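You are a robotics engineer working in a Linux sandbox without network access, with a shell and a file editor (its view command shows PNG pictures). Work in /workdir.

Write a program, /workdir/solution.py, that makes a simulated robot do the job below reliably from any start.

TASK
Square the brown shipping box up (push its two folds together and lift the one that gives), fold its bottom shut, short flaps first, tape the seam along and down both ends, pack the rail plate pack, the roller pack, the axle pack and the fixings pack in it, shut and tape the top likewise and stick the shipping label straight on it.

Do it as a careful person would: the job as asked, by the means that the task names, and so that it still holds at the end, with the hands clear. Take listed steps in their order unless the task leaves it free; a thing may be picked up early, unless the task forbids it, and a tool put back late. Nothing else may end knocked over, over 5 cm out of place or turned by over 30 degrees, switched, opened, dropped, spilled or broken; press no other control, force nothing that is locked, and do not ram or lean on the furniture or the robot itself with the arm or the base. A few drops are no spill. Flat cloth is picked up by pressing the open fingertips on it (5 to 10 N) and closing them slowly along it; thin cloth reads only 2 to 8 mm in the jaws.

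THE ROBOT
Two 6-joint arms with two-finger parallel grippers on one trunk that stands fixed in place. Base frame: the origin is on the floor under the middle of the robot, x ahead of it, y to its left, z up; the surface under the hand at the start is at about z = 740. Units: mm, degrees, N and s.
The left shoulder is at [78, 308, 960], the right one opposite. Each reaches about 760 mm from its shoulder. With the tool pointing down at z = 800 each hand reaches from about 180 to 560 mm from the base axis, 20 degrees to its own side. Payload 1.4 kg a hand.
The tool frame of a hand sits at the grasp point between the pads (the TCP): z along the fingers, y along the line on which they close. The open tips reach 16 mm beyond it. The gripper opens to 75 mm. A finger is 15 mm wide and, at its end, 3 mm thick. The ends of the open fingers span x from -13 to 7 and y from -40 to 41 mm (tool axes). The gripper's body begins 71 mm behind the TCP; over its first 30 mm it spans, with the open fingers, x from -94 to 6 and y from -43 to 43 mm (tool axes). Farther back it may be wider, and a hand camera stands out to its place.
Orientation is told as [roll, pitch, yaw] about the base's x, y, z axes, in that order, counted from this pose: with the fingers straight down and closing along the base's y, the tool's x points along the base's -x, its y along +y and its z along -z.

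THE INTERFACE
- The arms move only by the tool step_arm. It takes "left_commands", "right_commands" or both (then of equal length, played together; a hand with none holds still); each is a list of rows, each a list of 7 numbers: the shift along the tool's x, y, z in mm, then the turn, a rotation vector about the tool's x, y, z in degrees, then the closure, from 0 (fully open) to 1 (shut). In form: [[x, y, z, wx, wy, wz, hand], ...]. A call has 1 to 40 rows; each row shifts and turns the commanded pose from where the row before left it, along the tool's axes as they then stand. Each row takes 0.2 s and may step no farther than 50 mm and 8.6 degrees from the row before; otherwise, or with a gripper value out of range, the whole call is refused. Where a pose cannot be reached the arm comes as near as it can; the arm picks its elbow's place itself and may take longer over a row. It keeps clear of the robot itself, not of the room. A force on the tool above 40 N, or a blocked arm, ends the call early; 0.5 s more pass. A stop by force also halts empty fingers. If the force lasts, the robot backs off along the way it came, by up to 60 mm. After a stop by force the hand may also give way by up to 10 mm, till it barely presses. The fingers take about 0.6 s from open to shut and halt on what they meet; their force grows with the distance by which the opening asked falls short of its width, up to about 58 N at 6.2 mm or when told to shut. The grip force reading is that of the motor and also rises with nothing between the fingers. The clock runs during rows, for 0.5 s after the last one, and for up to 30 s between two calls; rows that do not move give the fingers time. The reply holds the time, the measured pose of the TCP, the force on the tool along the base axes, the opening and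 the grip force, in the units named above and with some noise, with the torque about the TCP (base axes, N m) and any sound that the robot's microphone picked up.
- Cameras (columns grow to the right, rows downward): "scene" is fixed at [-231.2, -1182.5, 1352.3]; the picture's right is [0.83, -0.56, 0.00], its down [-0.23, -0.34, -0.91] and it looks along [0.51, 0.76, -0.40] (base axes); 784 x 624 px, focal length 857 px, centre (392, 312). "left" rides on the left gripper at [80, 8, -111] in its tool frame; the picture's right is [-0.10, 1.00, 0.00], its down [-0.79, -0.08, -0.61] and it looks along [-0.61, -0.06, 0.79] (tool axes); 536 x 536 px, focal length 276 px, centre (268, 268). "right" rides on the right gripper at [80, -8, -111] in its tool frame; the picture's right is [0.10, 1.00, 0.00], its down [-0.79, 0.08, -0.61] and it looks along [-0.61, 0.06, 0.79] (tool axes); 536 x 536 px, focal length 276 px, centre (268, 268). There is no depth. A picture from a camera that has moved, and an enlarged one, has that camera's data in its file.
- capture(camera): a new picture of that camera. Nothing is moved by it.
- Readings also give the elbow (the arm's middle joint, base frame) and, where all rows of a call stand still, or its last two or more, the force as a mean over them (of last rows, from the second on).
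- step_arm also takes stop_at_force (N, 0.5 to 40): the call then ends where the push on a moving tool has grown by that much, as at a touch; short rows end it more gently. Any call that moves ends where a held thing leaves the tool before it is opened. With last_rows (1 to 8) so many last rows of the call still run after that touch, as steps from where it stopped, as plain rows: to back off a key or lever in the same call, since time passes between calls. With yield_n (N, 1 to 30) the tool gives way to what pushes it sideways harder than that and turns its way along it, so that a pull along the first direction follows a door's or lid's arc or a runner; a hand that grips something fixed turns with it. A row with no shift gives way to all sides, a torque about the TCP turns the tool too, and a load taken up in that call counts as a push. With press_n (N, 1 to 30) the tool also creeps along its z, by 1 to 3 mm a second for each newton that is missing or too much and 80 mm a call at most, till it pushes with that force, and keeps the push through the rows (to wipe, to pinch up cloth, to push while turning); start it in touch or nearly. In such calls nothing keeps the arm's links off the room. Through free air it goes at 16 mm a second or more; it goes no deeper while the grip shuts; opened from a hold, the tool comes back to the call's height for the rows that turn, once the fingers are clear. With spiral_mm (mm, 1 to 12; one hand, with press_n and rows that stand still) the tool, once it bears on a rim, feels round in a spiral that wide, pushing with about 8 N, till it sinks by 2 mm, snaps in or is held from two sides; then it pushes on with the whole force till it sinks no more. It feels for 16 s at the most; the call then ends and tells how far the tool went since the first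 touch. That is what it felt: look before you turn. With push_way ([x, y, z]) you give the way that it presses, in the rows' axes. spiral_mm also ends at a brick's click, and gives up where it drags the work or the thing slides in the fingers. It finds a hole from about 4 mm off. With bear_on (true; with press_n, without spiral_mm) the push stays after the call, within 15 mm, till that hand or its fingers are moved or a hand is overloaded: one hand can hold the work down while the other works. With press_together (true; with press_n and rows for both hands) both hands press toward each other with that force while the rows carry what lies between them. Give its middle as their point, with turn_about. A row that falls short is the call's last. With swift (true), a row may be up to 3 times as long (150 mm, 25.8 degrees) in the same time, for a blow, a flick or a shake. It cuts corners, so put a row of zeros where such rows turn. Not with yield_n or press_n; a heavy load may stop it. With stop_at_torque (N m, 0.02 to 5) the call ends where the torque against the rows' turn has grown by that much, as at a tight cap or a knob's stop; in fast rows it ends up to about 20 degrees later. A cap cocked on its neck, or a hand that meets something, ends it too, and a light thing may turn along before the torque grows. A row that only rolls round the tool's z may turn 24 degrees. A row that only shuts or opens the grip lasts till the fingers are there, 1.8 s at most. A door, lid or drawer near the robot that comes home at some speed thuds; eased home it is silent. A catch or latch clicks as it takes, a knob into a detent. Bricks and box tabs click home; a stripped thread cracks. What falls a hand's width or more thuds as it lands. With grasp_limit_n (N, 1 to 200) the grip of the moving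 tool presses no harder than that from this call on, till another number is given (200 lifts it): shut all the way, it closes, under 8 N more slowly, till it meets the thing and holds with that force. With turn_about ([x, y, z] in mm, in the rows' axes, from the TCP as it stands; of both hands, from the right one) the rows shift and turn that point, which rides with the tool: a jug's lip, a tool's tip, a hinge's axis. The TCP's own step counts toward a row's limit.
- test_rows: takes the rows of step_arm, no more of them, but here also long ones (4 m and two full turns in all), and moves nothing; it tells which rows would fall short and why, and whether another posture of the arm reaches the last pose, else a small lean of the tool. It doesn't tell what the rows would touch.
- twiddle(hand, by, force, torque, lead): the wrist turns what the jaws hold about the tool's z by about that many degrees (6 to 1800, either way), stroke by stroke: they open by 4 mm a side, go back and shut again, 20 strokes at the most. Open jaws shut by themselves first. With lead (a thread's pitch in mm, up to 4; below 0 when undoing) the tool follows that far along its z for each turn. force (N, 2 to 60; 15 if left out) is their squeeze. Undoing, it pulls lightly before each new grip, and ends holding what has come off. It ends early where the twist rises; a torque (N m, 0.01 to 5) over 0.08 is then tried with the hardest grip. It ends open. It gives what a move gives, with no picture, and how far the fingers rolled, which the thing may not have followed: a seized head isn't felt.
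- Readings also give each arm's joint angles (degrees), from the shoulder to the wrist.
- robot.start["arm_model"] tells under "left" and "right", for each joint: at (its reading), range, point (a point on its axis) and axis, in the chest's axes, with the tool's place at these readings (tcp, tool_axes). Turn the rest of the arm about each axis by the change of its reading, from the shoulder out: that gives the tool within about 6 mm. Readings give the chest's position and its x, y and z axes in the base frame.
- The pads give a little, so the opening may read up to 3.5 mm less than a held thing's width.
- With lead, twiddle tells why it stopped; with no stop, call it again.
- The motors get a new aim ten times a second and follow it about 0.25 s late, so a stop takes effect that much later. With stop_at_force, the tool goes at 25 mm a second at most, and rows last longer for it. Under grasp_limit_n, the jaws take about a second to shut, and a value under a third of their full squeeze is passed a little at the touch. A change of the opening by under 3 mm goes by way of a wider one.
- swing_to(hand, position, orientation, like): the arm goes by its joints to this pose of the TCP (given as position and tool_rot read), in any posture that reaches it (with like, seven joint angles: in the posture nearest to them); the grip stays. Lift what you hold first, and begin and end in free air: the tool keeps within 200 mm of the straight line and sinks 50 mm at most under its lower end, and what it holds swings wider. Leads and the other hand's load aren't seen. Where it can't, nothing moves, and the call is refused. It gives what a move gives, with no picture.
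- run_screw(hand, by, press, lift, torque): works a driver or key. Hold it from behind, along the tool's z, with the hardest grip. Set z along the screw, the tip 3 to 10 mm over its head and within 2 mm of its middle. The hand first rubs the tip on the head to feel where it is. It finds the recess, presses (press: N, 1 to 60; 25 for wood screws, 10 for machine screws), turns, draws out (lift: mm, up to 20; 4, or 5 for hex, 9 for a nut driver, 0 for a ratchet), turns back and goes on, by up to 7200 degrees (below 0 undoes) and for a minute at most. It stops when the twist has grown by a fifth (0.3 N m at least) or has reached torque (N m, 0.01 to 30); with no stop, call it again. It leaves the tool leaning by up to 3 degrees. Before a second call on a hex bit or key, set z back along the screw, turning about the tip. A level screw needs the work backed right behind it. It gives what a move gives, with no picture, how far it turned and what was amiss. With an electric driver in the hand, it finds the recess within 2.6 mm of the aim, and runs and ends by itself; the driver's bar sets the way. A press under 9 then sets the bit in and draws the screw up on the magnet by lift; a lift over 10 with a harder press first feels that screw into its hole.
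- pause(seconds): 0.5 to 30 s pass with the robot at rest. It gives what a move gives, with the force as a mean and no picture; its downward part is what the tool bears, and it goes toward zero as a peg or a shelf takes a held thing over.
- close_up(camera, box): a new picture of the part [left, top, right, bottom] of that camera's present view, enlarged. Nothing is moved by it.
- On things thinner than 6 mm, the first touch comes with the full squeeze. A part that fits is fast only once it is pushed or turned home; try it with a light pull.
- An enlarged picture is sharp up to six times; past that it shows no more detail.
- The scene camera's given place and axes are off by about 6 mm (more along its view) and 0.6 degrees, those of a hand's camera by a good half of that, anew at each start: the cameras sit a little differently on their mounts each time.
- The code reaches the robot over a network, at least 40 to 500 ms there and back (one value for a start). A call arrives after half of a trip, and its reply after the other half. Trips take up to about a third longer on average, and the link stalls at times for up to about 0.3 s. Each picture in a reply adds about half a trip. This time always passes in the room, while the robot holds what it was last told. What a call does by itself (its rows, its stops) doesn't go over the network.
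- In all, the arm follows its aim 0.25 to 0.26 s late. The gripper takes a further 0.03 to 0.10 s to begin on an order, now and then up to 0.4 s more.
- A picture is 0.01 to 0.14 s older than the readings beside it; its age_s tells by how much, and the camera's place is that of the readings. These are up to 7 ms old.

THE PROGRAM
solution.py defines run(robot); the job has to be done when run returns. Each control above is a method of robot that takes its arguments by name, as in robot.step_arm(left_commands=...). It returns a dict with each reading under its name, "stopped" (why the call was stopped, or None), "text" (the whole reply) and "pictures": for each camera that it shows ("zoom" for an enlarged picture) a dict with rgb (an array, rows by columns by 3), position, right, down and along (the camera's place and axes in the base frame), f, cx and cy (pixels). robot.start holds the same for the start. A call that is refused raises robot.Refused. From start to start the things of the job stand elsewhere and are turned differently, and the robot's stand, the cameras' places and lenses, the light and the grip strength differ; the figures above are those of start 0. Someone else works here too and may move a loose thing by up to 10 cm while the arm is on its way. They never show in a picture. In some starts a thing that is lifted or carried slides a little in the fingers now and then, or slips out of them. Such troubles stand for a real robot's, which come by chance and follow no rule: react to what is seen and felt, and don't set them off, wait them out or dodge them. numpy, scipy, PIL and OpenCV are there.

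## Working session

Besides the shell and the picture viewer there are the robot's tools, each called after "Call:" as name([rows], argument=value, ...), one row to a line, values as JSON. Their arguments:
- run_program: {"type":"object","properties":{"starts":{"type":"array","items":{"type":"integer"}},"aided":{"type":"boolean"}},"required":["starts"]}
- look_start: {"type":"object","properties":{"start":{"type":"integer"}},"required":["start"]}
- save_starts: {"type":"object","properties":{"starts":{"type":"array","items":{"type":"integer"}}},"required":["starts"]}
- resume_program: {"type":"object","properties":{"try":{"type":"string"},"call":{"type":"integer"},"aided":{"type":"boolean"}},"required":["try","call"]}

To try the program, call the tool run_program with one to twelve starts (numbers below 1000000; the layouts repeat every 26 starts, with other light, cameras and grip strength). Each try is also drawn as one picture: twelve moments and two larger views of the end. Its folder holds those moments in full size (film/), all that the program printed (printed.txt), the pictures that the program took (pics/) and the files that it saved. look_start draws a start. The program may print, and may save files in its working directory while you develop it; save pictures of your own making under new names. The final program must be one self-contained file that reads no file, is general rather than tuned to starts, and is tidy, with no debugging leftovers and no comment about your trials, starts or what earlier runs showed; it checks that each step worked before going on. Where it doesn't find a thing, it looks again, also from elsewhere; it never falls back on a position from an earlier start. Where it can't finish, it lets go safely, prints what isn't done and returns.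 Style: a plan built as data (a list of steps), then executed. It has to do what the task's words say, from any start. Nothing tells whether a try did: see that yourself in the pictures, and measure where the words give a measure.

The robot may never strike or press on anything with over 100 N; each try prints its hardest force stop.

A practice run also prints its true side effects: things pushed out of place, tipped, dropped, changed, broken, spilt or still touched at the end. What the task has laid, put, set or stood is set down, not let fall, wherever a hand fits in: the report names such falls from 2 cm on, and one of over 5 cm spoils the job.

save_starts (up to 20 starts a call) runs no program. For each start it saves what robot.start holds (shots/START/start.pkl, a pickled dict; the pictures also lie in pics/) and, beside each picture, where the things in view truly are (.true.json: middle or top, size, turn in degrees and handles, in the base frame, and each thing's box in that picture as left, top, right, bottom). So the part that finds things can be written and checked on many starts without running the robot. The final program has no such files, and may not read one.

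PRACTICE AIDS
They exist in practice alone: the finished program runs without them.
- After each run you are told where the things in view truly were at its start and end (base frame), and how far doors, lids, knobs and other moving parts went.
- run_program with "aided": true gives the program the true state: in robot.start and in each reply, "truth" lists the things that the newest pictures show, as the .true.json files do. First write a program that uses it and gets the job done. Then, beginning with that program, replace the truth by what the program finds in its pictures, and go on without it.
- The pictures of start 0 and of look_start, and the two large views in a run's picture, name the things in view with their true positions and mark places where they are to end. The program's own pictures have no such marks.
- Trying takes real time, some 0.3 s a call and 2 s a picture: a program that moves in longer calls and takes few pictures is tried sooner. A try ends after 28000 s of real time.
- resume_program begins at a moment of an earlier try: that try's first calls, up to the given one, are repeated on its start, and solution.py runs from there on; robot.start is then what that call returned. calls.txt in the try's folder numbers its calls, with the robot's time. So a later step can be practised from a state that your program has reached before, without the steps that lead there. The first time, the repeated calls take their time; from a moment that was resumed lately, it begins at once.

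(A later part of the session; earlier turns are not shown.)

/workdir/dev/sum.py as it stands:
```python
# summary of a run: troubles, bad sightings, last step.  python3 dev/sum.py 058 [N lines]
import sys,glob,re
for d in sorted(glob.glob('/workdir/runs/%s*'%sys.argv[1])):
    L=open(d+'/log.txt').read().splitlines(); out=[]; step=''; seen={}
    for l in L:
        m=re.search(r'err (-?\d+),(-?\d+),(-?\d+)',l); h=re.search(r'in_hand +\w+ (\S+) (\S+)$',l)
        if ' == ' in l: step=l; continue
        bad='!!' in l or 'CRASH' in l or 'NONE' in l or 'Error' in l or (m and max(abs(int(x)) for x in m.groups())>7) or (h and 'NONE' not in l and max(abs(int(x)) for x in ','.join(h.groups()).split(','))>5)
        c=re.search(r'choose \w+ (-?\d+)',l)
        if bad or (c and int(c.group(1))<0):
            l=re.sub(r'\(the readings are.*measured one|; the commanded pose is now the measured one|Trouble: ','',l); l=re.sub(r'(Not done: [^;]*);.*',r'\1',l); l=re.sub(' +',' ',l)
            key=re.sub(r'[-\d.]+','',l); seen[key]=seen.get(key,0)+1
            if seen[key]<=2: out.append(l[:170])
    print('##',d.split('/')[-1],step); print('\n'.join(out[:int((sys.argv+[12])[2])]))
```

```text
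start 70: the program ran to its end; ended at 1418 s after 712 calls; force stops 0; side effects: none; picture: runs/063_start70/film.png
truly, at the start (base frame, mm): rail plate pack middle [295.0, 25.0, 754.0], turned 0.0 degrees; brown shipping box inside top [300.0, -165.0, 828.0], turned -90.0 degrees; roller pack middle [456.0, 224.0, 755.0], turned 56.0 degrees; axle pack middle [543.0, -68.0, 751.0], turned -125.0 degrees; fixings pack middle [317.0, 204.0, 757.0], turned 149.0 degrees; shipping label middle [520.0, 70.0, 815.0], turned -90.0 degrees; brown shipping box left wall middle [345.0, -130.0, 749.0], turned to 2.0 degrees (shut 90.0, open 0.0); brown shipping box front bottom flap middle [251.0, -165.0, 742.0], turned to 0.0 degrees (shut 90.0, open 0.0); brown shipping box left bottom flap middle [255.0, -130.0, 749.0], turned to 0.0 degrees (shut 90.0, open 0.0); brown shipping box back wall middle [345.0, -335.0, 752.0], turned to 178.0 degrees (shut 90.0, open 0.0); brown shipping box front top flap middle [439.0, -165.0, 742.0], turned to 0.0 degrees (shut 90.0, open 0.0); brown shipping box left top flap middle [435.0, -130.0, 749.0], turned to 0.0 degrees (shut 90.0, open 0.0); brown shipping box back bottom flap middle [251.0, -335.0, 752.0], turned to 0.0 degrees (shut 90.0, open 0.0); brown shipping box back top flap middle [439.0, -335.0, 752.0], turned to 0.0 degrees (shut 90.0, open 0.0); brown shipping box right wall middle [345.0, -370.0, 745.0], turned to 2.0 degrees (shut 90.0, open 0.0); brown shipping box right bottom flap middle [255.0, -370.0, 745.0], turned to -0.0 degrees (shut 90.0, open 0.0)
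truly, at the end (base frame, mm): brown shipping box middle [452.0, -100.0, 792.0], turned -59.0 degrees; shipping label middle [331.0, -164.0, 845.0], turned -150.0 degrees; brown shipping box right top flap middle [418.0, -215.0, 839.0], turned to 89.9 degrees (shut 90.0, open 0.0); brown shipping box back top flap middle [343.0, -171.0, 843.0], turned to 90.1 degrees (shut 90.0, open 0.0); brown shipping box right wall middle [441.0, -252.0, 792.0], turned to 87.7 degrees (shut 90.0, open 0.0); red tape gun middle [375.0, -587.0, 769.0], turned 12.0 degrees; brown shipping box back wall middle [306.0, -193.0, 792.0], turned to 92.3 degrees (shut 90.0, open 0.0); brown shipping box front top flap middle [415.0, -122.0, 843.0], turned to 90.2 degrees (shut 90.0, open 0.0); brown shipping box left top flap middle [340.0, -78.0, 836.0], turned to 93.7 degrees (shut 90.0, open 0.0); label feeder middle [546.0, 70.0, 777.0], turned -90.0 degrees; brown shipping box left wall middle [317.0, -42.0, 792.0], turned to 87.7 degrees (shut 90.0, open 0.0)
truly, parts that move: brown shipping box left wall turns from 90 (shut) to 0 (open) degrees: 2 at the start, 2 to 133.1 on the way, 87.7 at the end; brown shipping box front bottom flap turns from 90 (shut) to 0 (open) degrees: 0 at the start, -1.5 to 90.4 on the way, 90 at the end; brown shipping box left bottom flap turns from 90 (shut) to 0 (open) degrees: 0 at the start, 0 to 153.8 on the way, 89.7 at the end; brown shipping box back wall turns from 90 (shut) to 0 (open) degrees: 178 at the start, 46.9 to 178 on the way, 92.3 at the end; brown shipping box front top flap turns from 90 (shut) to 0 (open) degrees: 0 at the start, -3.2 to 90.4 on the way, 90.2 at the end; brown shipping box left top flap turns from 90 (shut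) to 0 (open) degrees: 0 at the start, 0 to 153.9 on the way, 93.7 at the end; brown shipping box back bottom flap turns from 90 (shut) to 0 (open) degrees: 0 at the start, -1.5 to 90.3 on the way, 90 at the end; brown shipping box back top flap turns from 90 (shut) to 0 (open) degrees: 0 at the start, 0 to 90.3 on the way, 90.1 at the end

start 72: the program ran to its end; ended at 1162 s after 594 calls; force stops 0; side effects: none; picture: runs/063_start72/film.png
truly, at the start (base frame, mm): rail plate pack middle [435.0, -27.0, 754.0], turned -176.0 degrees; brown shipping box inside top [468.0, -197.0, 828.0], turned -91.0 degrees; roller pack middle [408.0, 117.0, 755.0], turned -87.0 degrees; axle pack middle [668.0, 134.0, 751.0], turned -26.0 degrees; fixings pack middle [505.0, 78.0, 757.0], turned 142.0 degrees; shipping label middle [692.0, -60.0, 815.0], turned -91.0 degrees; brown shipping box front bottom flap middle [419.0, -196.0, 742.0], turned to 0.0 degrees (shut 90.0, open 0.0); brown shipping box left bottom flap middle [423.0, -161.0, 749.0], turned to 0.0 degrees (shut 90.0, open 0.0); brown shipping box back bottom flap middle [417.0, -366.0, 752.0], turned to 0.0 degrees (shut 90.0, open 0.0); brown shipping box left wall middle [513.0, -162.0, 749.0], turned to 2.0 degrees (shut 90.0, open 0.0); brown shipping box right bottom flap middle [421.0, -401.0, 745.0], turned to -0.0 degrees (shut 90.0, open 0.0); brown shipping box back wall middle [511.0, -367.0, 752.0], turned to 178.0 degrees (shut 90.0, open 0.0); brown shipping box right wall middle [511.0, -402.0, 745.0], turned to 2.0 degrees (shut 90.0, open 0.0); brown shipping box left top flap middle [603.0, -163.0, 749.0], turned to 0.0 degrees (shut 90.0, open 0.0);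 brown shipping box front top flap middle [607.0, -198.0, 742.0], turned to 0.0 degrees (shut 90.0, open 0.0); brown shipping box back top flap middle [605.0, -368.0, 752.0], turned to 0.0 degrees (shut 90.0, open 0.0)
truly, at the end (base frame, mm): brown shipping box middle [338.0, -196.0, 876.0], turned -55.0 degrees; rail plate pack middle [406.0, 334.0, 754.0], turned -175.0 degrees; brown shipping box inside top [409.0, -147.0, 921.0], turned -55.0 degrees; roller pack middle [375.0, 252.0, 755.0], turned -9.0 degrees; shipping label middle [691.0, -60.0, 828.0], turned -91.0 degrees; brown shipping box right wall middle [481.0, -249.0, 876.0], turned to 87.7 degrees (shut 90.0, open 0.0); brown shipping box left wall middle [342.0, -49.0, 876.0], turned to 87.7 degrees (shut 90.0, open 0.0); brown shipping box left bottom flap middle [365.0, -86.0, 922.0], turned to 91.4 degrees (shut 90.0, open 0.0); brown shipping box right bottom flap middle [458.0, -213.0, 923.0], turned to 90.5 degrees (shut 90.0, open 0.0); brown shipping box back bottom flap middle [449.0, -127.0, 927.0], turned to 90.3 degrees (shut 90.0, open 0.0); brown shipping box back wall middle [484.0, -102.0, 876.0], turned to 92.3 degrees (shut 90.0, open 0.0); brown shipping box right top flap middle [481.0, -249.0, 787.0], turned to 0.0 degrees (shut 90.0, open 0.0)
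truly, parts that move: brown shipping box front bottom flap turns from 90 (shut) to 0 (open) degrees: 0 at the start, 0 to 90.3 on the way, 90.3 at the end; brown shipping box left bottom flap turns from 90 (shut) to 0 (open) degrees: 0 at the start, 0 to 150.2 on the way, 91.4 at the end; brown shipping box back bottom flap turns from 90 (shut) to 0 (open) degrees: 0 at the start, 0 to 90.3 on the way, 90.3 at the end; brown shipping box left wall turns from 90 (shut) to 0 (open) degrees: 2 at the start, 2 to 135 on the way, 87.7 at the end; brown shipping box right bottom flap turns from 90 (shut) to 0 (open) degrees: -0 at the start, -0 to 148.9 on the way, 90.5 at the end; brown shipping box back wall turns from 90 (shut) to 0 (open) degrees: 178 at the start, 45 to 178 on the way, 92.3 at the end; brown shipping box right wall turns from 90 (shut) to 0 (open) degrees: 2 at the start, 2 to 135 on the way, 87.7 at the end; brown shipping box left top flap turns from 90 (shut) to 0 (open) degrees: 0 at the start, 0 to 8.7 on the way, 0.9 at the end

start 73: the program ran to its end; ended at 1127 s after 553 calls; force stops 0; side effects: none; picture: runs/063_start73/film.png
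truly, at the start (base frame, mm): rail plate pack middle [451.0, 241.0, 754.0], turned -11.0 degrees; brown shipping box inside top [443.0, -144.0, 828.0], turned -63.0 degrees; roller pack middle [717.0, 240.0, 755.0], turned -25.0 degrees; axle pack middle [542.0, 134.0, 751.0], turned -54.0 degrees; fixings pack middle [421.0, 83.0, 757.0], turned 36.0 degrees; shipping label middle [693.0, 100.0, 815.0], turned -100.0 degrees; brown shipping box left bottom flap middle [387.0, -133.0, 749.0], turned to 0.0 degrees (shut 90.0, open 0.0); brown shipping box front bottom flap middle [399.0, -166.0, 742.0], turned to 0.0 degrees (shut 90.0, open 0.0); brown shipping box left wall middle [466.0, -92.0, 749.0], turned to 2.0 degrees (shut 90.0, open 0.0); brown shipping box back bottom flap middle [477.0, -317.0, 752.0], turned to 0.0 degrees (shut 90.0, open 0.0); brown shipping box left top flap middle [546.0, -50.0, 749.0], turned to 0.0 degrees (shut 90.0, open 0.0); brown shipping box back wall middle [561.0, -274.0, 752.0], turned to 178.0 degrees (shut 90.0, open 0.0); brown shipping box right bottom flap middle [497.0, -346.0, 745.0], turned to -0.0 degrees (shut 90.0, open 0.0); brown shipping box front top flap middle [566.0, -80.0, 742.0], turned to 0.0 degrees (shut 90.0, open 0.0); brown shipping box right wall middle [577.0, -305.0, 745.0], turned to 2.0 degrees (shut 90.0, open 0.0); brown shipping box back top flap middle [644.0, -231.0, 752.0], turned to 0.0 degrees (shut 90.0, open 0.0)
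truly, at the end (base frame, mm): brown shipping box middle [467.0, -95.0, 792.0], turned -59.0 degrees; shipping label middle [352.0, -163.0, 845.0], turned -149.0 degrees; brown shipping box right top flap middle [434.0, -211.0, 839.0], turned to 89.9 degrees (shut 90.0, open 0.0); brown shipping box back top flap middle [359.0, -168.0, 843.0], turned to 90.2 degrees (shut 90.0, open 0.0); brown shipping box right wall middle [458.0, -247.0, 792.0], turned to 87.7 degrees (shut 90.0, open 0.0); brown shipping box back wall middle [322.0, -191.0, 792.0], turned to 92.3 degrees (shut 90.0, open 0.0); brown shipping box front top flap middle [431.0, -118.0, 843.0], turned to 90.2 degrees (shut 90.0, open 0.0); brown shipping box left top flap middle [355.0, -75.0, 836.0], turned to 94.6 degrees (shut 90.0, open 0.0); brown shipping box left wall middle [332.0, -39.0, 792.0], turned to 87.7 degrees (shut 90.0, open 0.0)
truly, parts that move: brown shipping box left bottom flap turns from 90 (shut) to 0 (open) degrees: 0 at the start, 0 to 152 on the way, 89.7 at the end; brown shipping box front bottom flap turns from 90 (shut) to 0 (open) degrees: 0 at the start, 0 to 90.3 on the way, 90 at the end; brown shipping box left wall turns from 90 (shut) to 0 (open) degrees: 2 at the start, 2 to 135 on the way, 87.7 at the end; brown shipping box back bottom flap turns from 90 (shut) to 0 (open) degrees: 0 at the start, 0 to 90.3 on the way, 90 at the end; brown shipping box left top flap turns from 90 (shut) to 0 (open) degrees: 0 at the start, 0 to 155.5 on the way, 94.6 at the end; brown shipping box back wall turns from 90 (shut) to 0 (open) degrees: 178 at the start, 45 to 178 on the way, 92.3 at the end; brown shipping box right bottom flap turns from 90 (shut) to 0 (open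) degrees: -0 at the start, -0 to 149.9 on the way, 89.7 at the end; brown shipping box front top flap turns from 90 (shut) to 0 (open) degrees: 0 at the start, -1.2 to 90.4 on the way, 90.2 at the end

start 75: the program ran to its end; ended at 1188 s after 605 calls; force stops 0; side effects: none; picture: runs/063_start75/film.png
truly, at the start (base frame, mm): rail plate pack middle [459.0, 122.0, 754.0], turned 1.0 degrees; brown shipping box inside top [326.0, -260.0, 828.0], turned -83.0 degrees; roller pack middle [395.0, -57.0, 755.0], turned 72.0 degrees; axle pack middle [634.0, -212.0, 751.0], turned -79.0 degrees; fixings pack middle [374.0, 208.0, 757.0], turned 175.0 degrees; shipping label middle [521.0, 4.0, 815.0], turned -87.0 degrees; brown shipping box left bottom flap middle [277.0, -231.0, 749.0], turned to 0.0 degrees (shut 90.0, open 0.0); brown shipping box left wall middle [366.0, -220.0, 749.0], turned to 2.0 degrees (shut 90.0, open 0.0); brown shipping box front bottom flap middle [277.0, -267.0, 742.0], turned to 0.0 degrees (shut 90.0, open 0.0); brown shipping box left top flap middle [455.0, -208.0, 749.0], turned to 0.0 degrees (shut 90.0, open 0.0); brown shipping box front top flap middle [464.0, -243.0, 742.0], turned to 0.0 degrees (shut 90.0, open 0.0); brown shipping box back bottom flap middle [299.0, -435.0, 752.0], turned to 0.0 degrees (shut 90.0, open 0.0); brown shipping box back wall middle [392.0, -423.0, 752.0], turned to 178.0 degrees (shut 90.0, open 0.0); brown shipping box right bottom flap middle [307.0, -469.0, 745.0], turned to -0.0 degrees (shut 90.0, open 0.0); brown shipping box right wall middle [397.0, -458.0, 745.0], turned to 2.0 degrees (shut 90.0, open 0.0); brown shipping box back top flap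 middle [485.0, -411.0, 752.0], turned to 0.0 degrees (shut 90.0, open 0.0)
truly, at the end (base frame, mm): brown shipping box middle [467.0, -155.0, 792.0], turned -63.0 degrees; shipping label middle [342.0, -214.0, 845.0], turned -154.0 degrees; brown shipping box right top flap middle [425.0, -268.0, 839.0], turned to 89.9 degrees (shut 90.0, open 0.0); brown shipping box back top flap middle [353.0, -220.0, 843.0], turned to 90.1 degrees (shut 90.0, open 0.0); brown shipping box right wall middle [446.0, -305.0, 792.0], turned to 87.7 degrees (shut 90.0, open 0.0); brown shipping box back wall middle [315.0, -239.0, 792.0], turned to 92.3 degrees (shut 90.0, open 0.0); brown shipping box front top flap middle [428.0, -174.0, 843.0], turned to 90.2 degrees (shut 90.0, open 0.0); brown shipping box left top flap middle [356.0, -126.0, 836.0], turned to 93.7 degrees (shut 90.0, open 0.0); brown shipping box back bottom flap middle [353.0, -220.0, 742.0], turned to 90.0 degrees (shut 90.0, open 0.0)
truly, parts that move: brown shipping box left bottom flap turns from 90 (shut) to 0 (open) degrees: 0 at the start, 0 to 154.4 on the way, 89.7 at the end; brown shipping box left wall turns from 90 (shut) to 0 (open) degrees: 2 at the start, 2 to 135 on the way, 87.7 at the end; brown shipping box front bottom flap turns from 90 (shut) to 0 (open) degrees: 0 at the start, -1.2 to 90.4 on the way, 90 at the end; brown shipping box left top flap turns from 90 (shut) to 0 (open) degrees: 0 at the start, 0 to 153.9 on the way, 93.7 at the end; brown shipping box front top flap turns from 90 (shut) to 0 (open) degrees: 0 at the start, -3.4 to 90.4 on the way, 90.2 at the end; brown shipping box back bottom flap turns from 90 (shut) to 0 (open) degrees: 0 at the start, 0 to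 90.4 on the way, 90 at the end; brown shipping box back wall turns from 90 (shut) to 0 (open) degrees: 178 at the start, 45 to 178 on the way, 92.3 at the end; brown shipping box right bottom flap turns from 90 (shut) to 0 (open) degrees: -0 at the start, -0 to 150.8 on the way, 89.7 at the end

start 54: the program ran to its end; ended at 766 s after 377 calls; force stops 0; side effects: none; picture: runs/063_start54/film.png
truly, at the start (base frame, mm): brown shipping box middle [428.0, -150.0, 742.0], turned -75.0 degrees; rail plate pack middle [421.0, 72.0, 754.0], turned 174.0 degrees; brown shipping box inside top [385.0, -162.0, 828.0], turned -75.0 degrees; roller pack middle [397.0, 161.0, 755.0], turned 19.0 degrees; axle pack middle [502.0, 164.0, 751.0], turned 88.0 degrees; fixings pack middle [419.0, 299.0, 757.0], turned 63.0 degrees; shipping label middle [655.0, 160.0, 815.0], turned -70.0 degrees; brown shipping box left bottom flap middle [332.0, -140.0, 749.0], turned to 0.0 degrees (shut 90.0, open 0.0); brown shipping box front bottom flap middle [338.0, -175.0, 742.0], turned to 0.0 degrees (shut 90.0, open 0.0); brown shipping box left wall middle [419.0, -116.0, 749.0], turned to 2.0 degrees (shut 90.0, open 0.0); brown shipping box back bottom flap middle [382.0, -339.0, 752.0], turned to 0.0 degrees (shut 90.0, open 0.0); brown shipping box back wall middle [473.0, -314.0, 752.0], turned to 178.0 degrees (shut 90.0, open 0.0); brown shipping box left top flap middle [506.0, -93.0, 749.0], turned to 0.0 degrees (shut 90.0, open 0.0); brown shipping box front top flap middle [519.0, -126.0, 742.0], turned to 0.0 degrees (shut 90.0, open 0.0); brown shipping box right bottom flap middle [395.0, -372.0, 745.0], turned to -0.0 degrees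 (shut 90.0, open 0.0); brown shipping box right wall middle [482.0, -348.0, 745.0], turned to 2.0 degrees (shut 90.0, open 0.0)
truly, at the end (base frame, mm): brown shipping box middle [340.0, -220.0, 876.0], turned -49.0 degrees; rail plate pack middle [365.0, 416.0, 754.0], turned -159.0 degrees; roller pack middle [477.0, 386.0, 755.0], turned 12.0 degrees; axle pack middle [339.0, 332.0, 751.0], turned 7.0 degrees; fixings pack middle [419.0, 299.0, 757.0], turned 63.0 degrees; shipping label middle [655.0, 160.0, 815.0], turned -70.0 degrees; brown shipping box front bottom flap middle [366.0, -197.0, 953.0], turned to 53.4 degrees (shut 90.0, open 0.0); brown shipping box right bottom flap middle [460.0, -224.0, 921.0], turned to 92.6 degrees (shut 90.0, open 0.0); brown shipping box right wall middle [487.0, -258.0, 876.0], turned to 87.7 degrees (shut 90.0, open 0.0); brown shipping box back bottom flap middle [450.0, -134.0, 952.0], turned to 53.5 degrees (shut 90.0, open 0.0); brown shipping box left bottom flap middle [355.0, -107.0, 921.0], turned to 93.1 degrees (shut 90.0, open 0.0); brown shipping box front top flap middle [340.0, -220.0, 783.0], turned to 0.2 degrees (shut 90.0, open 0.0); brown shipping box left wall middle [329.0, -73.0, 876.0], turned to 87.7 degrees (shut 90.0, open 0.0); brown shipping box right top flap middle [487.0, -259.0, 786.0], turned to -1.0 degrees (shut 90.0, open 0.0); brown shipping box back wall middle [476.0, -112.0, 876.0], turned to 92.3 degrees (shut 90.0, open 0.0)
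truly, parts that move: brown shipping box left bottom flap turns from 90 (shut) to 0 (open) degrees: 0 at the start, 0 to 153.8 on the way, 93.1 at the end; brown shipping box front bottom flap turns from 90 (shut) to 0 (open) degrees: 0 at the start, -1.5 to 90.3 on the way, 53.4 at the end; brown shipping box left wall turns from 90 (shut) to 0 (open) degrees: 2 at the start, 2 to 133.9 on the way, 87.7 at the end; brown shipping box back bottom flap turns from 90 (shut) to 0 (open) degrees: 0 at the start, -1.5 to 90.4 on the way, 53.5 at the end; brown shipping box back wall turns from 90 (shut) to 0 (open) degrees: 178 at the start, 46.1 to 178 on the way, 92.3 at the end; brown shipping box left top flap turns from 90 (shut) to 0 (open) degrees: 0 at the start, 0 to 2.7 on the way, 1.2 at the end; brown shipping box front top flap turns from 90 (shut) to 0 (open) degrees: 0 at the start, -14.1 to 2.4 on the way, 0.2 at the end; brown shipping box right bottom flap turns from 90 (shut) to 0 (open) degrees: -0 at the start, -0 to 153.2 on the way, 92.6 at the end

start 55: the program ran to its end; ended at 1211 s after 632 calls; force stops 0; side effects: none; picture: runs/063_start55/film.png
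truly, at the start (base frame, mm): brown shipping box middle [355.0, -178.0, 742.0], turned -64.0 degrees; rail plate pack middle [306.0, 54.0, 754.0], turned 5.0 degrees; brown shipping box inside top [315.0, -198.0, 828.0], turned -64.0 degrees; roller pack middle [380.0, 291.0, 755.0], turned 10.0 degrees; axle pack middle [373.0, 153.0, 751.0], turned 159.0 degrees; fixings pack middle [564.0, 251.0, 757.0], turned -46.0 degrees; shipping label middle [518.0, 55.0, 815.0], turned -70.0 degrees; brown shipping box left wall middle [340.0, -146.0, 749.0], turned to 2.0 degrees (shut 90.0, open 0.0); brown shipping box left bottom flap middle [259.0, -186.0, 749.0], turned to 0.0 degrees (shut 90.0, open 0.0); brown shipping box left top flap middle [420.0, -106.0, 749.0], turned to 0.0 degrees (shut 90.0, open 0.0); brown shipping box front bottom flap middle [271.0, -220.0, 742.0], turned to 0.0 degrees (shut 90.0, open 0.0); brown shipping box front top flap middle [439.0, -136.0, 742.0], turned to 0.0 degrees (shut 90.0, open 0.0); brown shipping box back wall middle [431.0, -330.0, 752.0], turned to 178.0 degrees (shut 90.0, open 0.0); brown shipping box back bottom flap middle [347.0, -372.0, 752.0], turned to 0.0 degrees (shut 90.0, open 0.0); brown shipping box back top flap middle [515.0, -288.0, 752.0], turned to 0.0 degrees (shut 90.0, open 0.0); brown shipping box right wall middle [447.0, -362.0, 745.0], turned to 2.0 degrees (shut 90.0, open 0.0)
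truly, at the end (base frame, mm): brown shipping box middle [456.0, -155.0, 792.0], turned -63.0 degrees; roller pack middle [295.0, 330.0, 755.0], turned 2.0 degrees; shipping label middle [333.0, -215.0, 845.0], turned -153.0 degrees; brown shipping box right top flap middle [414.0, -268.0, 839.0], turned to 90.0 degrees (shut 90.0, open 0.0); brown shipping box back top flap middle [343.0, -220.0, 843.0], turned to 90.1 degrees (shut 90.0, open 0.0); brown shipping box right wall middle [435.0, -306.0, 792.0], turned to 87.8 degrees (shut 90.0, open 0.0); brown shipping box back wall middle [304.0, -239.0, 792.0], turned to 92.2 degrees (shut 90.0, open 0.0); brown shipping box front top flap middle [417.0, -174.0, 843.0], turned to 90.2 degrees (shut 90.0, open 0.0); brown shipping box right bottom flap middle [414.0, -268.0, 745.0], turned to 89.7 degrees (shut 90.0, open 0.0); brown shipping box left top flap middle [346.0, -126.0, 836.0], turned to 93.6 degrees (shut 90.0, open 0.0); red tape gun middle [486.0, -571.0, 769.0], turned 6.0 degrees; brown shipping box back bottom flap middle [343.0, -220.0, 742.0], turned to 90.0 degrees (shut 90.0, open 0.0); label feeder middle [543.0, 63.0, 777.0], turned -70.0 degrees
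truly, parts that move: brown shipping box left wall turns from 90 (shut) to 0 (open) degrees: 2 at the start, 2 to 133.8 on the way, 87.8 at the end; brown shipping box left bottom flap turns from 90 (shut) to 0 (open) degrees: 0 at the start, 0 to 152.4 on the way, 89.7 at the end; brown shipping box left top flap turns from 90 (shut) to 0 (open) degrees: 0 at the start, 0 to 154.2 on the way, 93.6 at the end; brown shipping box front bottom flap turns from 90 (shut) to 0 (open) degrees: 0 at the start, -1.5 to 90.4 on the way, 90 at the end; brown shipping box front top flap turns from 90 (shut) to 0 (open) degrees: 0 at the start, -5 to 90.4 on the way, 90.2 at the end; brown shipping box back wall turns from 90 (shut) to 0 (open) degrees: 178 at the start, 46.2 to 178 on the way, 92.2 at the end; brown shipping box back bottom flap turns from 90 (shut) to 0 (open) degrees: 0 at the start, -1.5 to 90.4 on the way, 90 at the end; brown shipping box back top flap turns from 90 (shut) to 0 (open) degrees: 0 at the start, 0 to 90.3 on the way, 90.1 at the end

start 56: the program ran to its end; ended at 985 s after 521 calls; force stops 0; side effects: none; picture: runs/063_start56/film.png
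truly, at the start (base frame, mm): brown shipping box middle [342.0, -117.0, 742.0], turned -86.0 degrees; rail plate pack middle [355.0, 59.0, 754.0], turned 6.0 degrees; brown shipping box inside top [297.0, -120.0, 828.0], turned -86.0 degrees; roller pack middle [234.0, 142.0, 755.0], turned 167.0 degrees; axle pack middle [237.0, 275.0, 751.0], turned -145.0 degrees; fixings pack middle [346.0, 243.0, 757.0], turned 150.0 degrees; shipping label middle [496.0, 199.0, 815.0], turned -91.0 degrees; brown shipping box left bottom flap middle [250.0, -88.0, 749.0], turned to 0.0 degrees (shut 90.0, open 0.0); brown shipping box left wall middle [339.0, -82.0, 749.0], turned to 2.0 degrees (shut 90.0, open 0.0); brown shipping box front bottom flap middle [248.0, -123.0, 742.0], turned to 0.0 degrees (shut 90.0, open 0.0); brown shipping box left top flap middle [429.0, -76.0, 749.0], turned to 0.0 degrees (shut 90.0, open 0.0); brown shipping box front top flap middle [435.0, -111.0, 742.0], turned to 0.0 degrees (shut 90.0, open 0.0); label feeder middle [522.0, 198.0, 777.0], turned -91.0 degrees; brown shipping box back bottom flap middle [258.0, -292.0, 752.0], turned to 0.0 degrees (shut 90.0, open 0.0); brown shipping box back wall middle [352.0, -287.0, 752.0], turned to 178.0 degrees (shut 90.0, open 0.0); brown shipping box back top flap middle [446.0, -281.0, 752.0], turned to 0.0 degrees (shut 90.0, open 0.0)
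truly, at the end (base frame, mm): brown shipping box middle [438.0, -110.0, 792.0], turned -65.0 degrees; shipping label middle [314.0, -159.0, 845.0], turned -155.0 degrees; brown shipping box right top flap middle [393.0, -221.0, 839.0], turned to 89.9 degrees (shut 90.0, open 0.0); red tape gun middle [392.0, -525.0, 769.0], turned 19.0 degrees; brown shipping box right wall middle [412.0, -260.0, 792.0], turned to 87.8 degrees (shut 90.0, open 0.0); brown shipping box back top flap middle [322.0, -171.0, 843.0], turned to 90.2 degrees (shut 90.0, open 0.0); label feeder middle [522.0, 198.0, 777.0], turned -91.0 degrees; brown shipping box back wall middle [283.0, -189.0, 792.0], turned to 92.2 degrees (shut 90.0, open 0.0); brown shipping box front top flap middle [399.0, -128.0, 843.0], turned to 90.2 degrees (shut 90.0, open 0.0); brown shipping box left top flap middle [328.0, -78.0, 838.0], turned to 92.0 degrees (shut 90.0, open 0.0); brown shipping box left wall middle [308.0, -39.0, 792.0], turned to 87.8 degrees (shut 90.0, open 0.0)
truly, parts that move: brown shipping box left bottom flap turns from 90 (shut) to 0 (open) degrees: 0 at the start, 0 to 152.6 on the way, 89.7 at the end; brown shipping box left wall turns from 90 (shut) to 0 (open) degrees: 2 at the start, 2 to 133.4 on the way, 87.8 at the end; brown shipping box front bottom flap turns from 90 (shut) to 0 (open) degrees: 0 at the start, -1.5 to 90.3 on the way, 90 at the end; brown shipping box left top flap turns from 90 (shut) to 0 (open) degrees: 0 at the start, 0 to 151.4 on the way, 92 at the end; brown shipping box front top flap turns from 90 (shut) to 0 (open) degrees: 0 at the start, -4.6 to 90.3 on the way, 90.2 at the end; brown shipping box back bottom flap turns from 90 (shut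) to 0 (open) degrees: 0 at the start, -1.5 to 90.4 on the way, 90 at the end; brown shipping box back wall turns from 90 (shut) to 0 (open) degrees: 178 at the start, 46.6 to 178 on the way, 92.2 at the end; brown shipping box back top flap turns from 90 (shut) to 0 (open) degrees: 0 at the start, 0 to 90.3 on the way, 90.2 at the end

start 57: the program ran to its end; ended at 1026 s after 543 calls; force stops 0; side effects: none; picture: runs/063_start57/film.png
truly, at the start (base frame, mm): rail plate pack middle [358.0, -52.0, 754.0], turned 3.0 degrees; brown shipping box inside top [381.0, -218.0, 828.0], turned -90.0 degrees; roller pack middle [463.0, 91.0, 755.0], turned 62.0 degrees; axle pack middle [310.0, 47.0, 751.0], turned 154.0 degrees; fixings pack middle [288.0, 204.0, 757.0], turned 114.0 degrees; shipping label middle [554.0, 93.0, 815.0], turned -93.0 degrees; brown shipping box left bottom flap middle [336.0, -183.0, 749.0], turned to 0.0 degrees (shut 90.0, open 0.0); brown shipping box front bottom flap middle [332.0, -218.0, 742.0], turned to 0.0 degrees (shut 90.0, open 0.0); brown shipping box left wall middle [426.0, -183.0, 749.0], turned to 2.0 degrees (shut 90.0, open 0.0); brown shipping box back bottom flap middle [331.0, -388.0, 752.0], turned to 0.0 degrees (shut 90.0, open 0.0); brown shipping box back wall middle [424.0, -388.0, 752.0], turned to 178.0 degrees (shut 90.0, open 0.0); brown shipping box right bottom flap middle [334.0, -423.0, 745.0], turned to -0.0 degrees (shut 90.0, open 0.0); brown shipping box left top flap middle [516.0, -184.0, 749.0], turned to 0.0 degrees (shut 90.0, open 0.0); brown shipping box front top flap middle [519.0, -219.0, 742.0], turned to 0.0 degrees (shut 90.0, open 0.0); brown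 shipping box right wall middle [424.0, -424.0, 745.0], turned to 2.0 degrees (shut 90.0, open 0.0); brown shipping box back top flap middle [518.0, -389.0, 752.0], turned to 0.0 degrees (shut 90.0, open 0.0)
truly, at the end (base frame, mm): brown shipping box middle [451.0, -100.0, 792.0], turned -59.0 degrees; shipping label middle [330.0, -163.0, 845.0], turned -150.0 degrees; brown shipping box right top flap middle [417.0, -216.0, 839.0], turned to 90.0 degrees (shut 90.0, open 0.0); brown shipping box back top flap middle [342.0, -172.0, 843.0], turned to 90.1 degrees (shut 90.0, open 0.0); brown shipping box right wall middle [440.0, -252.0, 792.0], turned to 87.8 degrees (shut 90.0, open 0.0); brown shipping box back wall middle [305.0, -194.0, 792.0], turned to 92.2 degrees (shut 90.0, open 0.0); brown shipping box front top flap middle [414.0, -122.0, 843.0], turned to 90.2 degrees (shut 90.0, open 0.0); brown shipping box left top flap middle [339.0, -79.0, 836.0], turned to 93.8 degrees (shut 90.0, open 0.0); brown shipping box left wall middle [315.0, -42.0, 792.0], turned to 87.8 degrees (shut 90.0, open 0.0); label feeder middle [580.0, 91.0, 777.0], turned -93.0 degrees; red tape gun middle [489.0, -645.0, 769.0], turned 3.0 degrees; brown shipping box back bottom flap middle [342.0, -172.0, 742.0], turned to 90.0 degrees (shut 90.0, open 0.0)
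truly, parts that move: brown shipping box left bottom flap turns from 90 (shut) to 0 (open) degrees: 0 at the start, 0 to 154.1 on the way, 89.7 at the end; brown shipping box front bottom flap turns from 90 (shut) to 0 (open) degrees: 0 at the start, -1.5 to 90.4 on the way, 90 at the end; brown shipping box left wall turns from 90 (shut) to 0 (open) degrees: 2 at the start, 2 to 133 on the way, 87.8 at the end; brown shipping box back bottom flap turns from 90 (shut) to 0 (open) degrees: 0 at the start, -1.5 to 90.4 on the way, 90 at the end; brown shipping box back wall turns from 90 (shut) to 0 (open) degrees: 178 at the start, 47 to 178 on the way, 92.2 at the end; brown shipping box right bottom flap turns from 90 (shut) to 0 (open) degrees: -0 at the start, -0 to 153.3 on the way, 89.7 at the end; brown shipping box left top flap turns from 90 (shut) to 0 (open) degrees: 0 at the start, 0 to 154.2 on the way, 93.8 at the end; brown shipping box front top flap turns from 90 (shut) to 0 (open) degrees: 0 at the start, -2.5 to 90.4 on the way, 90.2 at the end

start 58: the program ran to its end; ended at 1137 s after 626 calls; force stops 0; side effects: none; picture: runs/063_start58/film.png
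truly, at the start (base frame, mm): rail plate pack middle [488.0, -43.0, 754.0], turned -8.0 degrees; brown shipping box inside top [450.0, -215.0, 828.0], turned -90.0 degrees; roller pack middle [476.0, 213.0, 755.0], turned 67.0 degrees; axle pack middle [557.0, 86.0, 751.0], turned 163.0 degrees; fixings pack middle [449.0, 74.0, 757.0], turned -143.0 degrees; shipping label middle [670.0, 20.0, 815.0], turned -90.0 degrees; brown shipping box left bottom flap middle [405.0, -180.0, 749.0], turned to 0.0 degrees (shut 90.0, open 0.0); brown shipping box front bottom flap middle [401.0, -215.0, 742.0], turned to 0.0 degrees (shut 90.0, open 0.0); brown shipping box left wall middle [495.0, -180.0, 749.0], turned to 2.0 degrees (shut 90.0, open 0.0); brown shipping box back bottom flap middle [401.0, -385.0, 752.0], turned to 0.0 degrees (shut 90.0, open 0.0); brown shipping box right bottom flap middle [405.0, -420.0, 745.0], turned to -0.0 degrees (shut 90.0, open 0.0); brown shipping box back wall middle [495.0, -385.0, 752.0], turned to 178.0 degrees (shut 90.0, open 0.0); brown shipping box left top flap middle [585.0, -180.0, 749.0], turned to 0.0 degrees (shut 90.0, open 0.0); brown shipping box front top flap middle [589.0, -215.0, 742.0], turned to 0.0 degrees (shut 90.0, open 0.0); brown shipping box right wall middle [495.0, -420.0, 745.0], turned to 2.0 degrees (shut 90.0, open 0.0); brown shipping box back top flap middle [589.0, -385.0, 752.0], turned to 0.0 degrees (shut 90.0, open 0.0)
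truly, at the end (base frame, mm): brown shipping box middle [470.0, -99.0, 792.0], turned -59.0 degrees; shipping label middle [352.0, -167.0, 845.0], turned -150.0 degrees; brown shipping box right top flap middle [436.0, -214.0, 839.0], turned to 89.9 degrees (shut 90.0, open 0.0); brown shipping box back top flap middle [361.0, -170.0, 843.0], turned to 90.2 degrees (shut 90.0, open 0.0); brown shipping box right wall middle [459.0, -250.0, 792.0], turned to 87.7 degrees (shut 90.0, open 0.0); brown shipping box back wall middle [324.0, -192.0, 792.0], turned to 92.3 degrees (shut 90.0, open 0.0); brown shipping box front top flap middle [433.0, -120.0, 843.0], turned to 90.2 degrees (shut 90.0, open 0.0); brown shipping box left top flap middle [358.0, -77.0, 838.0], turned to 92.1 degrees (shut 90.0, open 0.0); brown shipping box left wall middle [335.0, -41.0, 792.0], turned to 87.7 degrees (shut 90.0, open 0.0); red tape gun middle [519.0, -637.0, 769.0], turned 11.0 degrees; brown shipping box back bottom flap middle [361.0, -170.0, 742.0], turned to 90.0 degrees (shut 90.0, open 0.0)
truly, parts that move: brown shipping box left bottom flap turns from 90 (shut) to 0 (open) degrees: 0 at the start, 0 to 152.7 on the way, 89.7 at the end; brown shipping box front bottom flap turns from 90 (shut) to 0 (open) degrees: 0 at the start, -1.9 to 90.4 on the way, 90 at the end; brown shipping box left wall turns from 90 (shut) to 0 (open) degrees: 2 at the start, 2 to 135 on the way, 87.7 at the end; brown shipping box back bottom flap turns from 90 (shut) to 0 (open) degrees: 0 at the start, -1.7 to 90.3 on the way, 90 at the end; brown shipping box right bottom flap turns from 90 (shut) to 0 (open) degrees: -0 at the start, -0 to 152 on the way, 89.7 at the end; brown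 shipping box back wall turns from 90 (shut) to 0 (open) degrees: 178 at the start, 45 to 178 on the way, 92.3 at the end; brown shipping box left top flap turns from 90 (shut) to 0 (open) degrees: 0 at the start, 0 to 151.6 on the way, 92.1 at the end; brown shipping box front top flap turns from 90 (shut) to 0 (open) degrees: 0 at the start, -4.9 to 90.3 on the way, 90.2 at the end
```

```bash
cd /workdir; python3 dev/sum.py 063 12 | cut -c1-220
```

```text
## 063_start54 766 == see_pack fixings (1328)
245 box 2 T0 430,-114,-73 s-2 0,0,0,0 err 5,8,0 q0.92/5.4 W91 b0/0/0/0 t0/0/0/?
258 box 2 T1 364,-26,-89 s-2 0,0,0,0 err 3,-8,0 q0.31/29.7 W87 b0/0/0/0 t0/0/?/?
331 box 2 T1 381,-156,-56 s0 90,90,0,0 err -4,-9,-2 q0.97/3.1 W87 b93/93/-1/-1 t0/?/?/0
498 !! sound travel heard: thud
498 !! stopped in row 25 (right hand): the held thing left the tool @tape_seam>lay_gun_down>travel>move
594 choose right -39 45,-45,85
594 !! the right arm has no room for this @tape_seam>take_gun>slide_gun>draw_gun_nearer
602 pack 3 NONE q0.32/11.5 ['axle']
602 pack 3 NONE q0.32/11.5 ['axle']
659 box 2 NONE q0.30/2.3 []
659 box 3 NONE q0.27/2.3 []
722 choose right -38 45,-45,85
## 063_start55 1205 == hands_clear (1831)
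242 box 2 T0 313,-83,-84 s-1 0,0,0,0 err -2,18,7 q0.28/13.7 W91 b0/0/0/? t1/0/0/0
261 box 2 T1 333,-28,-90 s0 0,0,0,0 err 1,-8,-1 q0.29/29.8 W86 b0/0/0/0 t1/0/?/?
623 box 1 NONE q0.15/3.6 []
631 pack 2 roll 306,354,96 err 14,19,89 q0.92/5.6
631 !! the roller pack is no longer where it was @put_in_box>take_pack
639 pack 3 NONE q0.00/15.0 ['roller']
639 pack 3 NONE q0.00/15.0 ['roller']
692 !! sound travel heard: thud
692 !! stopped in row 10 (left hand): the held thing left the tool @put_in_box>travel>move
742 !! the roller pack is not to be seen @see_pack>seek
751 lies roll NONE q0.00/15.0
800 !! stopped in row 3 (left hand): the held thing left the tool @put_in_box>set_pack_aside>travel>move
## 063_start56 979 == hands_clear (1621)
231 box 2 T1 363,-30,-87 s0 0,0,0,0 err 2,-8,1 q0.17/13.8 W85 b0/0/0/? t0/?/0/?
538 box 1 NONE q0.53/13.3 []
745 !! text right hand out of reach, approached as far as the arm can: row 27 (row 27: the arm would meet the robot's body; short by 10.0 mm and 0.0 degrees)
745 !! a pose was out of reach @fold_long_flaps>travel>move
985 !! The box is packed, taped and labelled. 
## 063_start57 1020 == hands_clear (1652)
566 box 1 T2 353,-9,-90 s-1 0,0,0,0 err -9,12,1 q0.87/7.9 W87 b92/91/90/90 t0/0/1/0
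1026 !! The box is packed, taped and labelled. 
## 063_start58 1131 == hands_clear (1769)
142 pack 2 axle 396,266,-6 err 8,-1,0 q1.00/1.7
242 box 2 NONE q0.00/30.0 []
242 box 3 NONE q0.19/7.7 []
242 !! the box is not to be seen @turn_box>carry_box>expect_box>see_box>seek
251 pack 3 fixi 535,352,5 err 8,1,-1 q0.39/4.5
290 !! the box has not arrived @turn_box>carry_box
324 box 2 T1 397,-41,-91 s-4 0,0,0,0 err 6,-19,-6 q0.19/3.5 W82 b1/0/0/0 t0/0/?/?
337 !! the box is no longer where it was @fold_short_flaps>expect_box
346 box 3 T1 395,-32,-85 s0 0,0,0,0 err 4,-10,1 q0.39/2.8 W82 b1/0/0/0 t0/0/?/0
640 box 1 T2 385,-14,-91 s-2 0,0,0,0 err -8,7,-1 q0.96/5.7 W87 b91/90/90/90 t0/0/?/0
662 pack 3 rail 410,337,6 err 9,0,0 q1.00/2.5
806 in_hand fixi -1,0,1 0,-9,0
## 063_start69 1140 == hands_clear (1794)
225 box 2 T1 443,-27,-89 s-3 0,0,0,0 err 0,-8,-1 q0.16/13.5 W85 b0/0/0/0 t0/0/?/?
694 !! the axle pack is no longer where it was @put_in_box>take_pack
1014 !! text right hand out of reach, approached as far as the arm can: row 8 (row 8: the arm would meet the other arm; short by 5.0 mm and 1.0 degrees)
1014 !! a pose was out of reach @tape_seam>roll_tape_on>move
1147 !! The box is packed, taped and labelled. 
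## 063_start70 1411 == hands_clear (2060)
154 !! stopped in row 4 (right hand): the held thing left the tool @clear_work_place>set_pack_aside>take_pack>move
164 pack 3 NONE q0.45/8.7 ['fixings']
164 pack 3 NONE q0.45/8.7 ['fixings']
508 !! sound travel heard: thud
508 !! stopped in row 17 (right hand): the held thing left the tool @tape_seam>roll_tape_on>travel>move
560 choose right -5 45,-45,106
568 gun 2 NONE q0.02/14.3 []
578 gun 2 NONE q0.54/9.8 []
578 !! the tape gun is out of reach @tape_seam>take_gun>slide_gun
626 !! the tape gun is out of reach @tape_seam>take_gun>slide_gun
1417 !! The box is packed, taped and labelled. 
## 063_start72 1161 == see_pack fixings (1749)
178 in_hand axle 1,0,7 0,-26,0
178 !! the axle pack has turned in the fingers @clear_work_place>set_pack_aside>check_pack_in_hand
323 box 2 T1 394,-34,-85 s-3 0,0,0,0 err -1,-13,-1 q0.29/3.6 W80 b0/0/0/0 t1/0/?/?
559 !! the roller does not get over the box's far end @tape_seam>roll_tape_on
670 !! sound travel heard: thud
670 !! stopped in row 15 (right hand): the held thing left the tool @tape_seam>roll_tape_on>travel>move
680 gun 3 NONE q0.20/9.3 []
680 gun 3 NONE q0.19/9.7 []
720 !! the tape gun is not to be seen @see_gun>seek
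778 !! the tape gun is not to be seen @tape_seam>take_gun>grip_handle>see_gun>seek
830 !! the tape gun is not to be seen @see_gun>seek
888 !! the tape gun is not to be seen @tape_seam>take_gun>grip_handle>see_gun>seek
## 063_start73 1120 == hands_clear (1729)
705 pack 2 roll 472,417,17 err 8,-1,0 q1.00/3.5
711 pack 2 roll 473,415,17 err 8,-3,0 q1.00/1.5
1127 !! The box is packed, taped and labelled. 
## 063_start75 1182 == hands_clear (1832)
128 !! the roller pack is no longer where it was @clear_work_place>set_pack_aside>take_pack
342 box 2 T0 320,-48,-87 s4 0,0,0,0 err 14,6,4 q0.83/9.2 W110 b0/0/?/0 t0/0/0/1
346 box 2 T0 318,-60,-92 s2 0,0,0,0 err 12,21,-1 q0.97/8.6 W91 b0/0/?/0 t0/0/0/1
679 box 2 T3 350,-10,-93 s-1 0,0,0,0 err 3,10,0 q0.94/4.5 W87 b90/90/90/90 t0/1/1/0
713 box 1 NONE q0.20/11.3 []
1120 feeder 2 522,-6,3 err 2,-8,0 q0.92/2.8
1188 !! The box is packed, taped and labelled. 
## 063_start90 496 == see_pack fixings (894)
195 !! the fold has not risen as it should @square_box>raise_to
305 box 2 NONE q0.22/6.6 []
305 box 3 NONE q1.00/11.0 []
322 !! the box is not to be seen @turn_box>carry_box>expect_box>see_box>seek
356 !! the box is not to be seen @turn_box>carry_box>expect_box>see_box>seek
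496 !! Not done: stand the box bottom up
## 063_start93 1506 == see_gun (2059)
134 in_hand rail 0,0,6 0,0,0
527 !! the roller does not get over the box's far end @tape_seam>roll_tape_on
717 !! the roller does not get over the box's far end @tape_seam>roll_tape_on
862 !! sound roll heard: thud
862 !! stopped in row 7 (right hand): the held thing left the tool @tape_seam>roll_tape_on>roll>move
1003 !! stopped in row 1 (left hand): the held thing left the tool @put_in_box>travel>move
1447 choose right -136 45,-31,75
1447 !! the right arm has no room for this @tape_seam>take_gun>slide_gun>draw_gun_nearer
1458 choose right -137 45,-31,75
1458 !! the right arm has no room for this @tape_seam>take_gun>slide_gun>draw_gun_nearer
1506 !! Not done: tape the top
```

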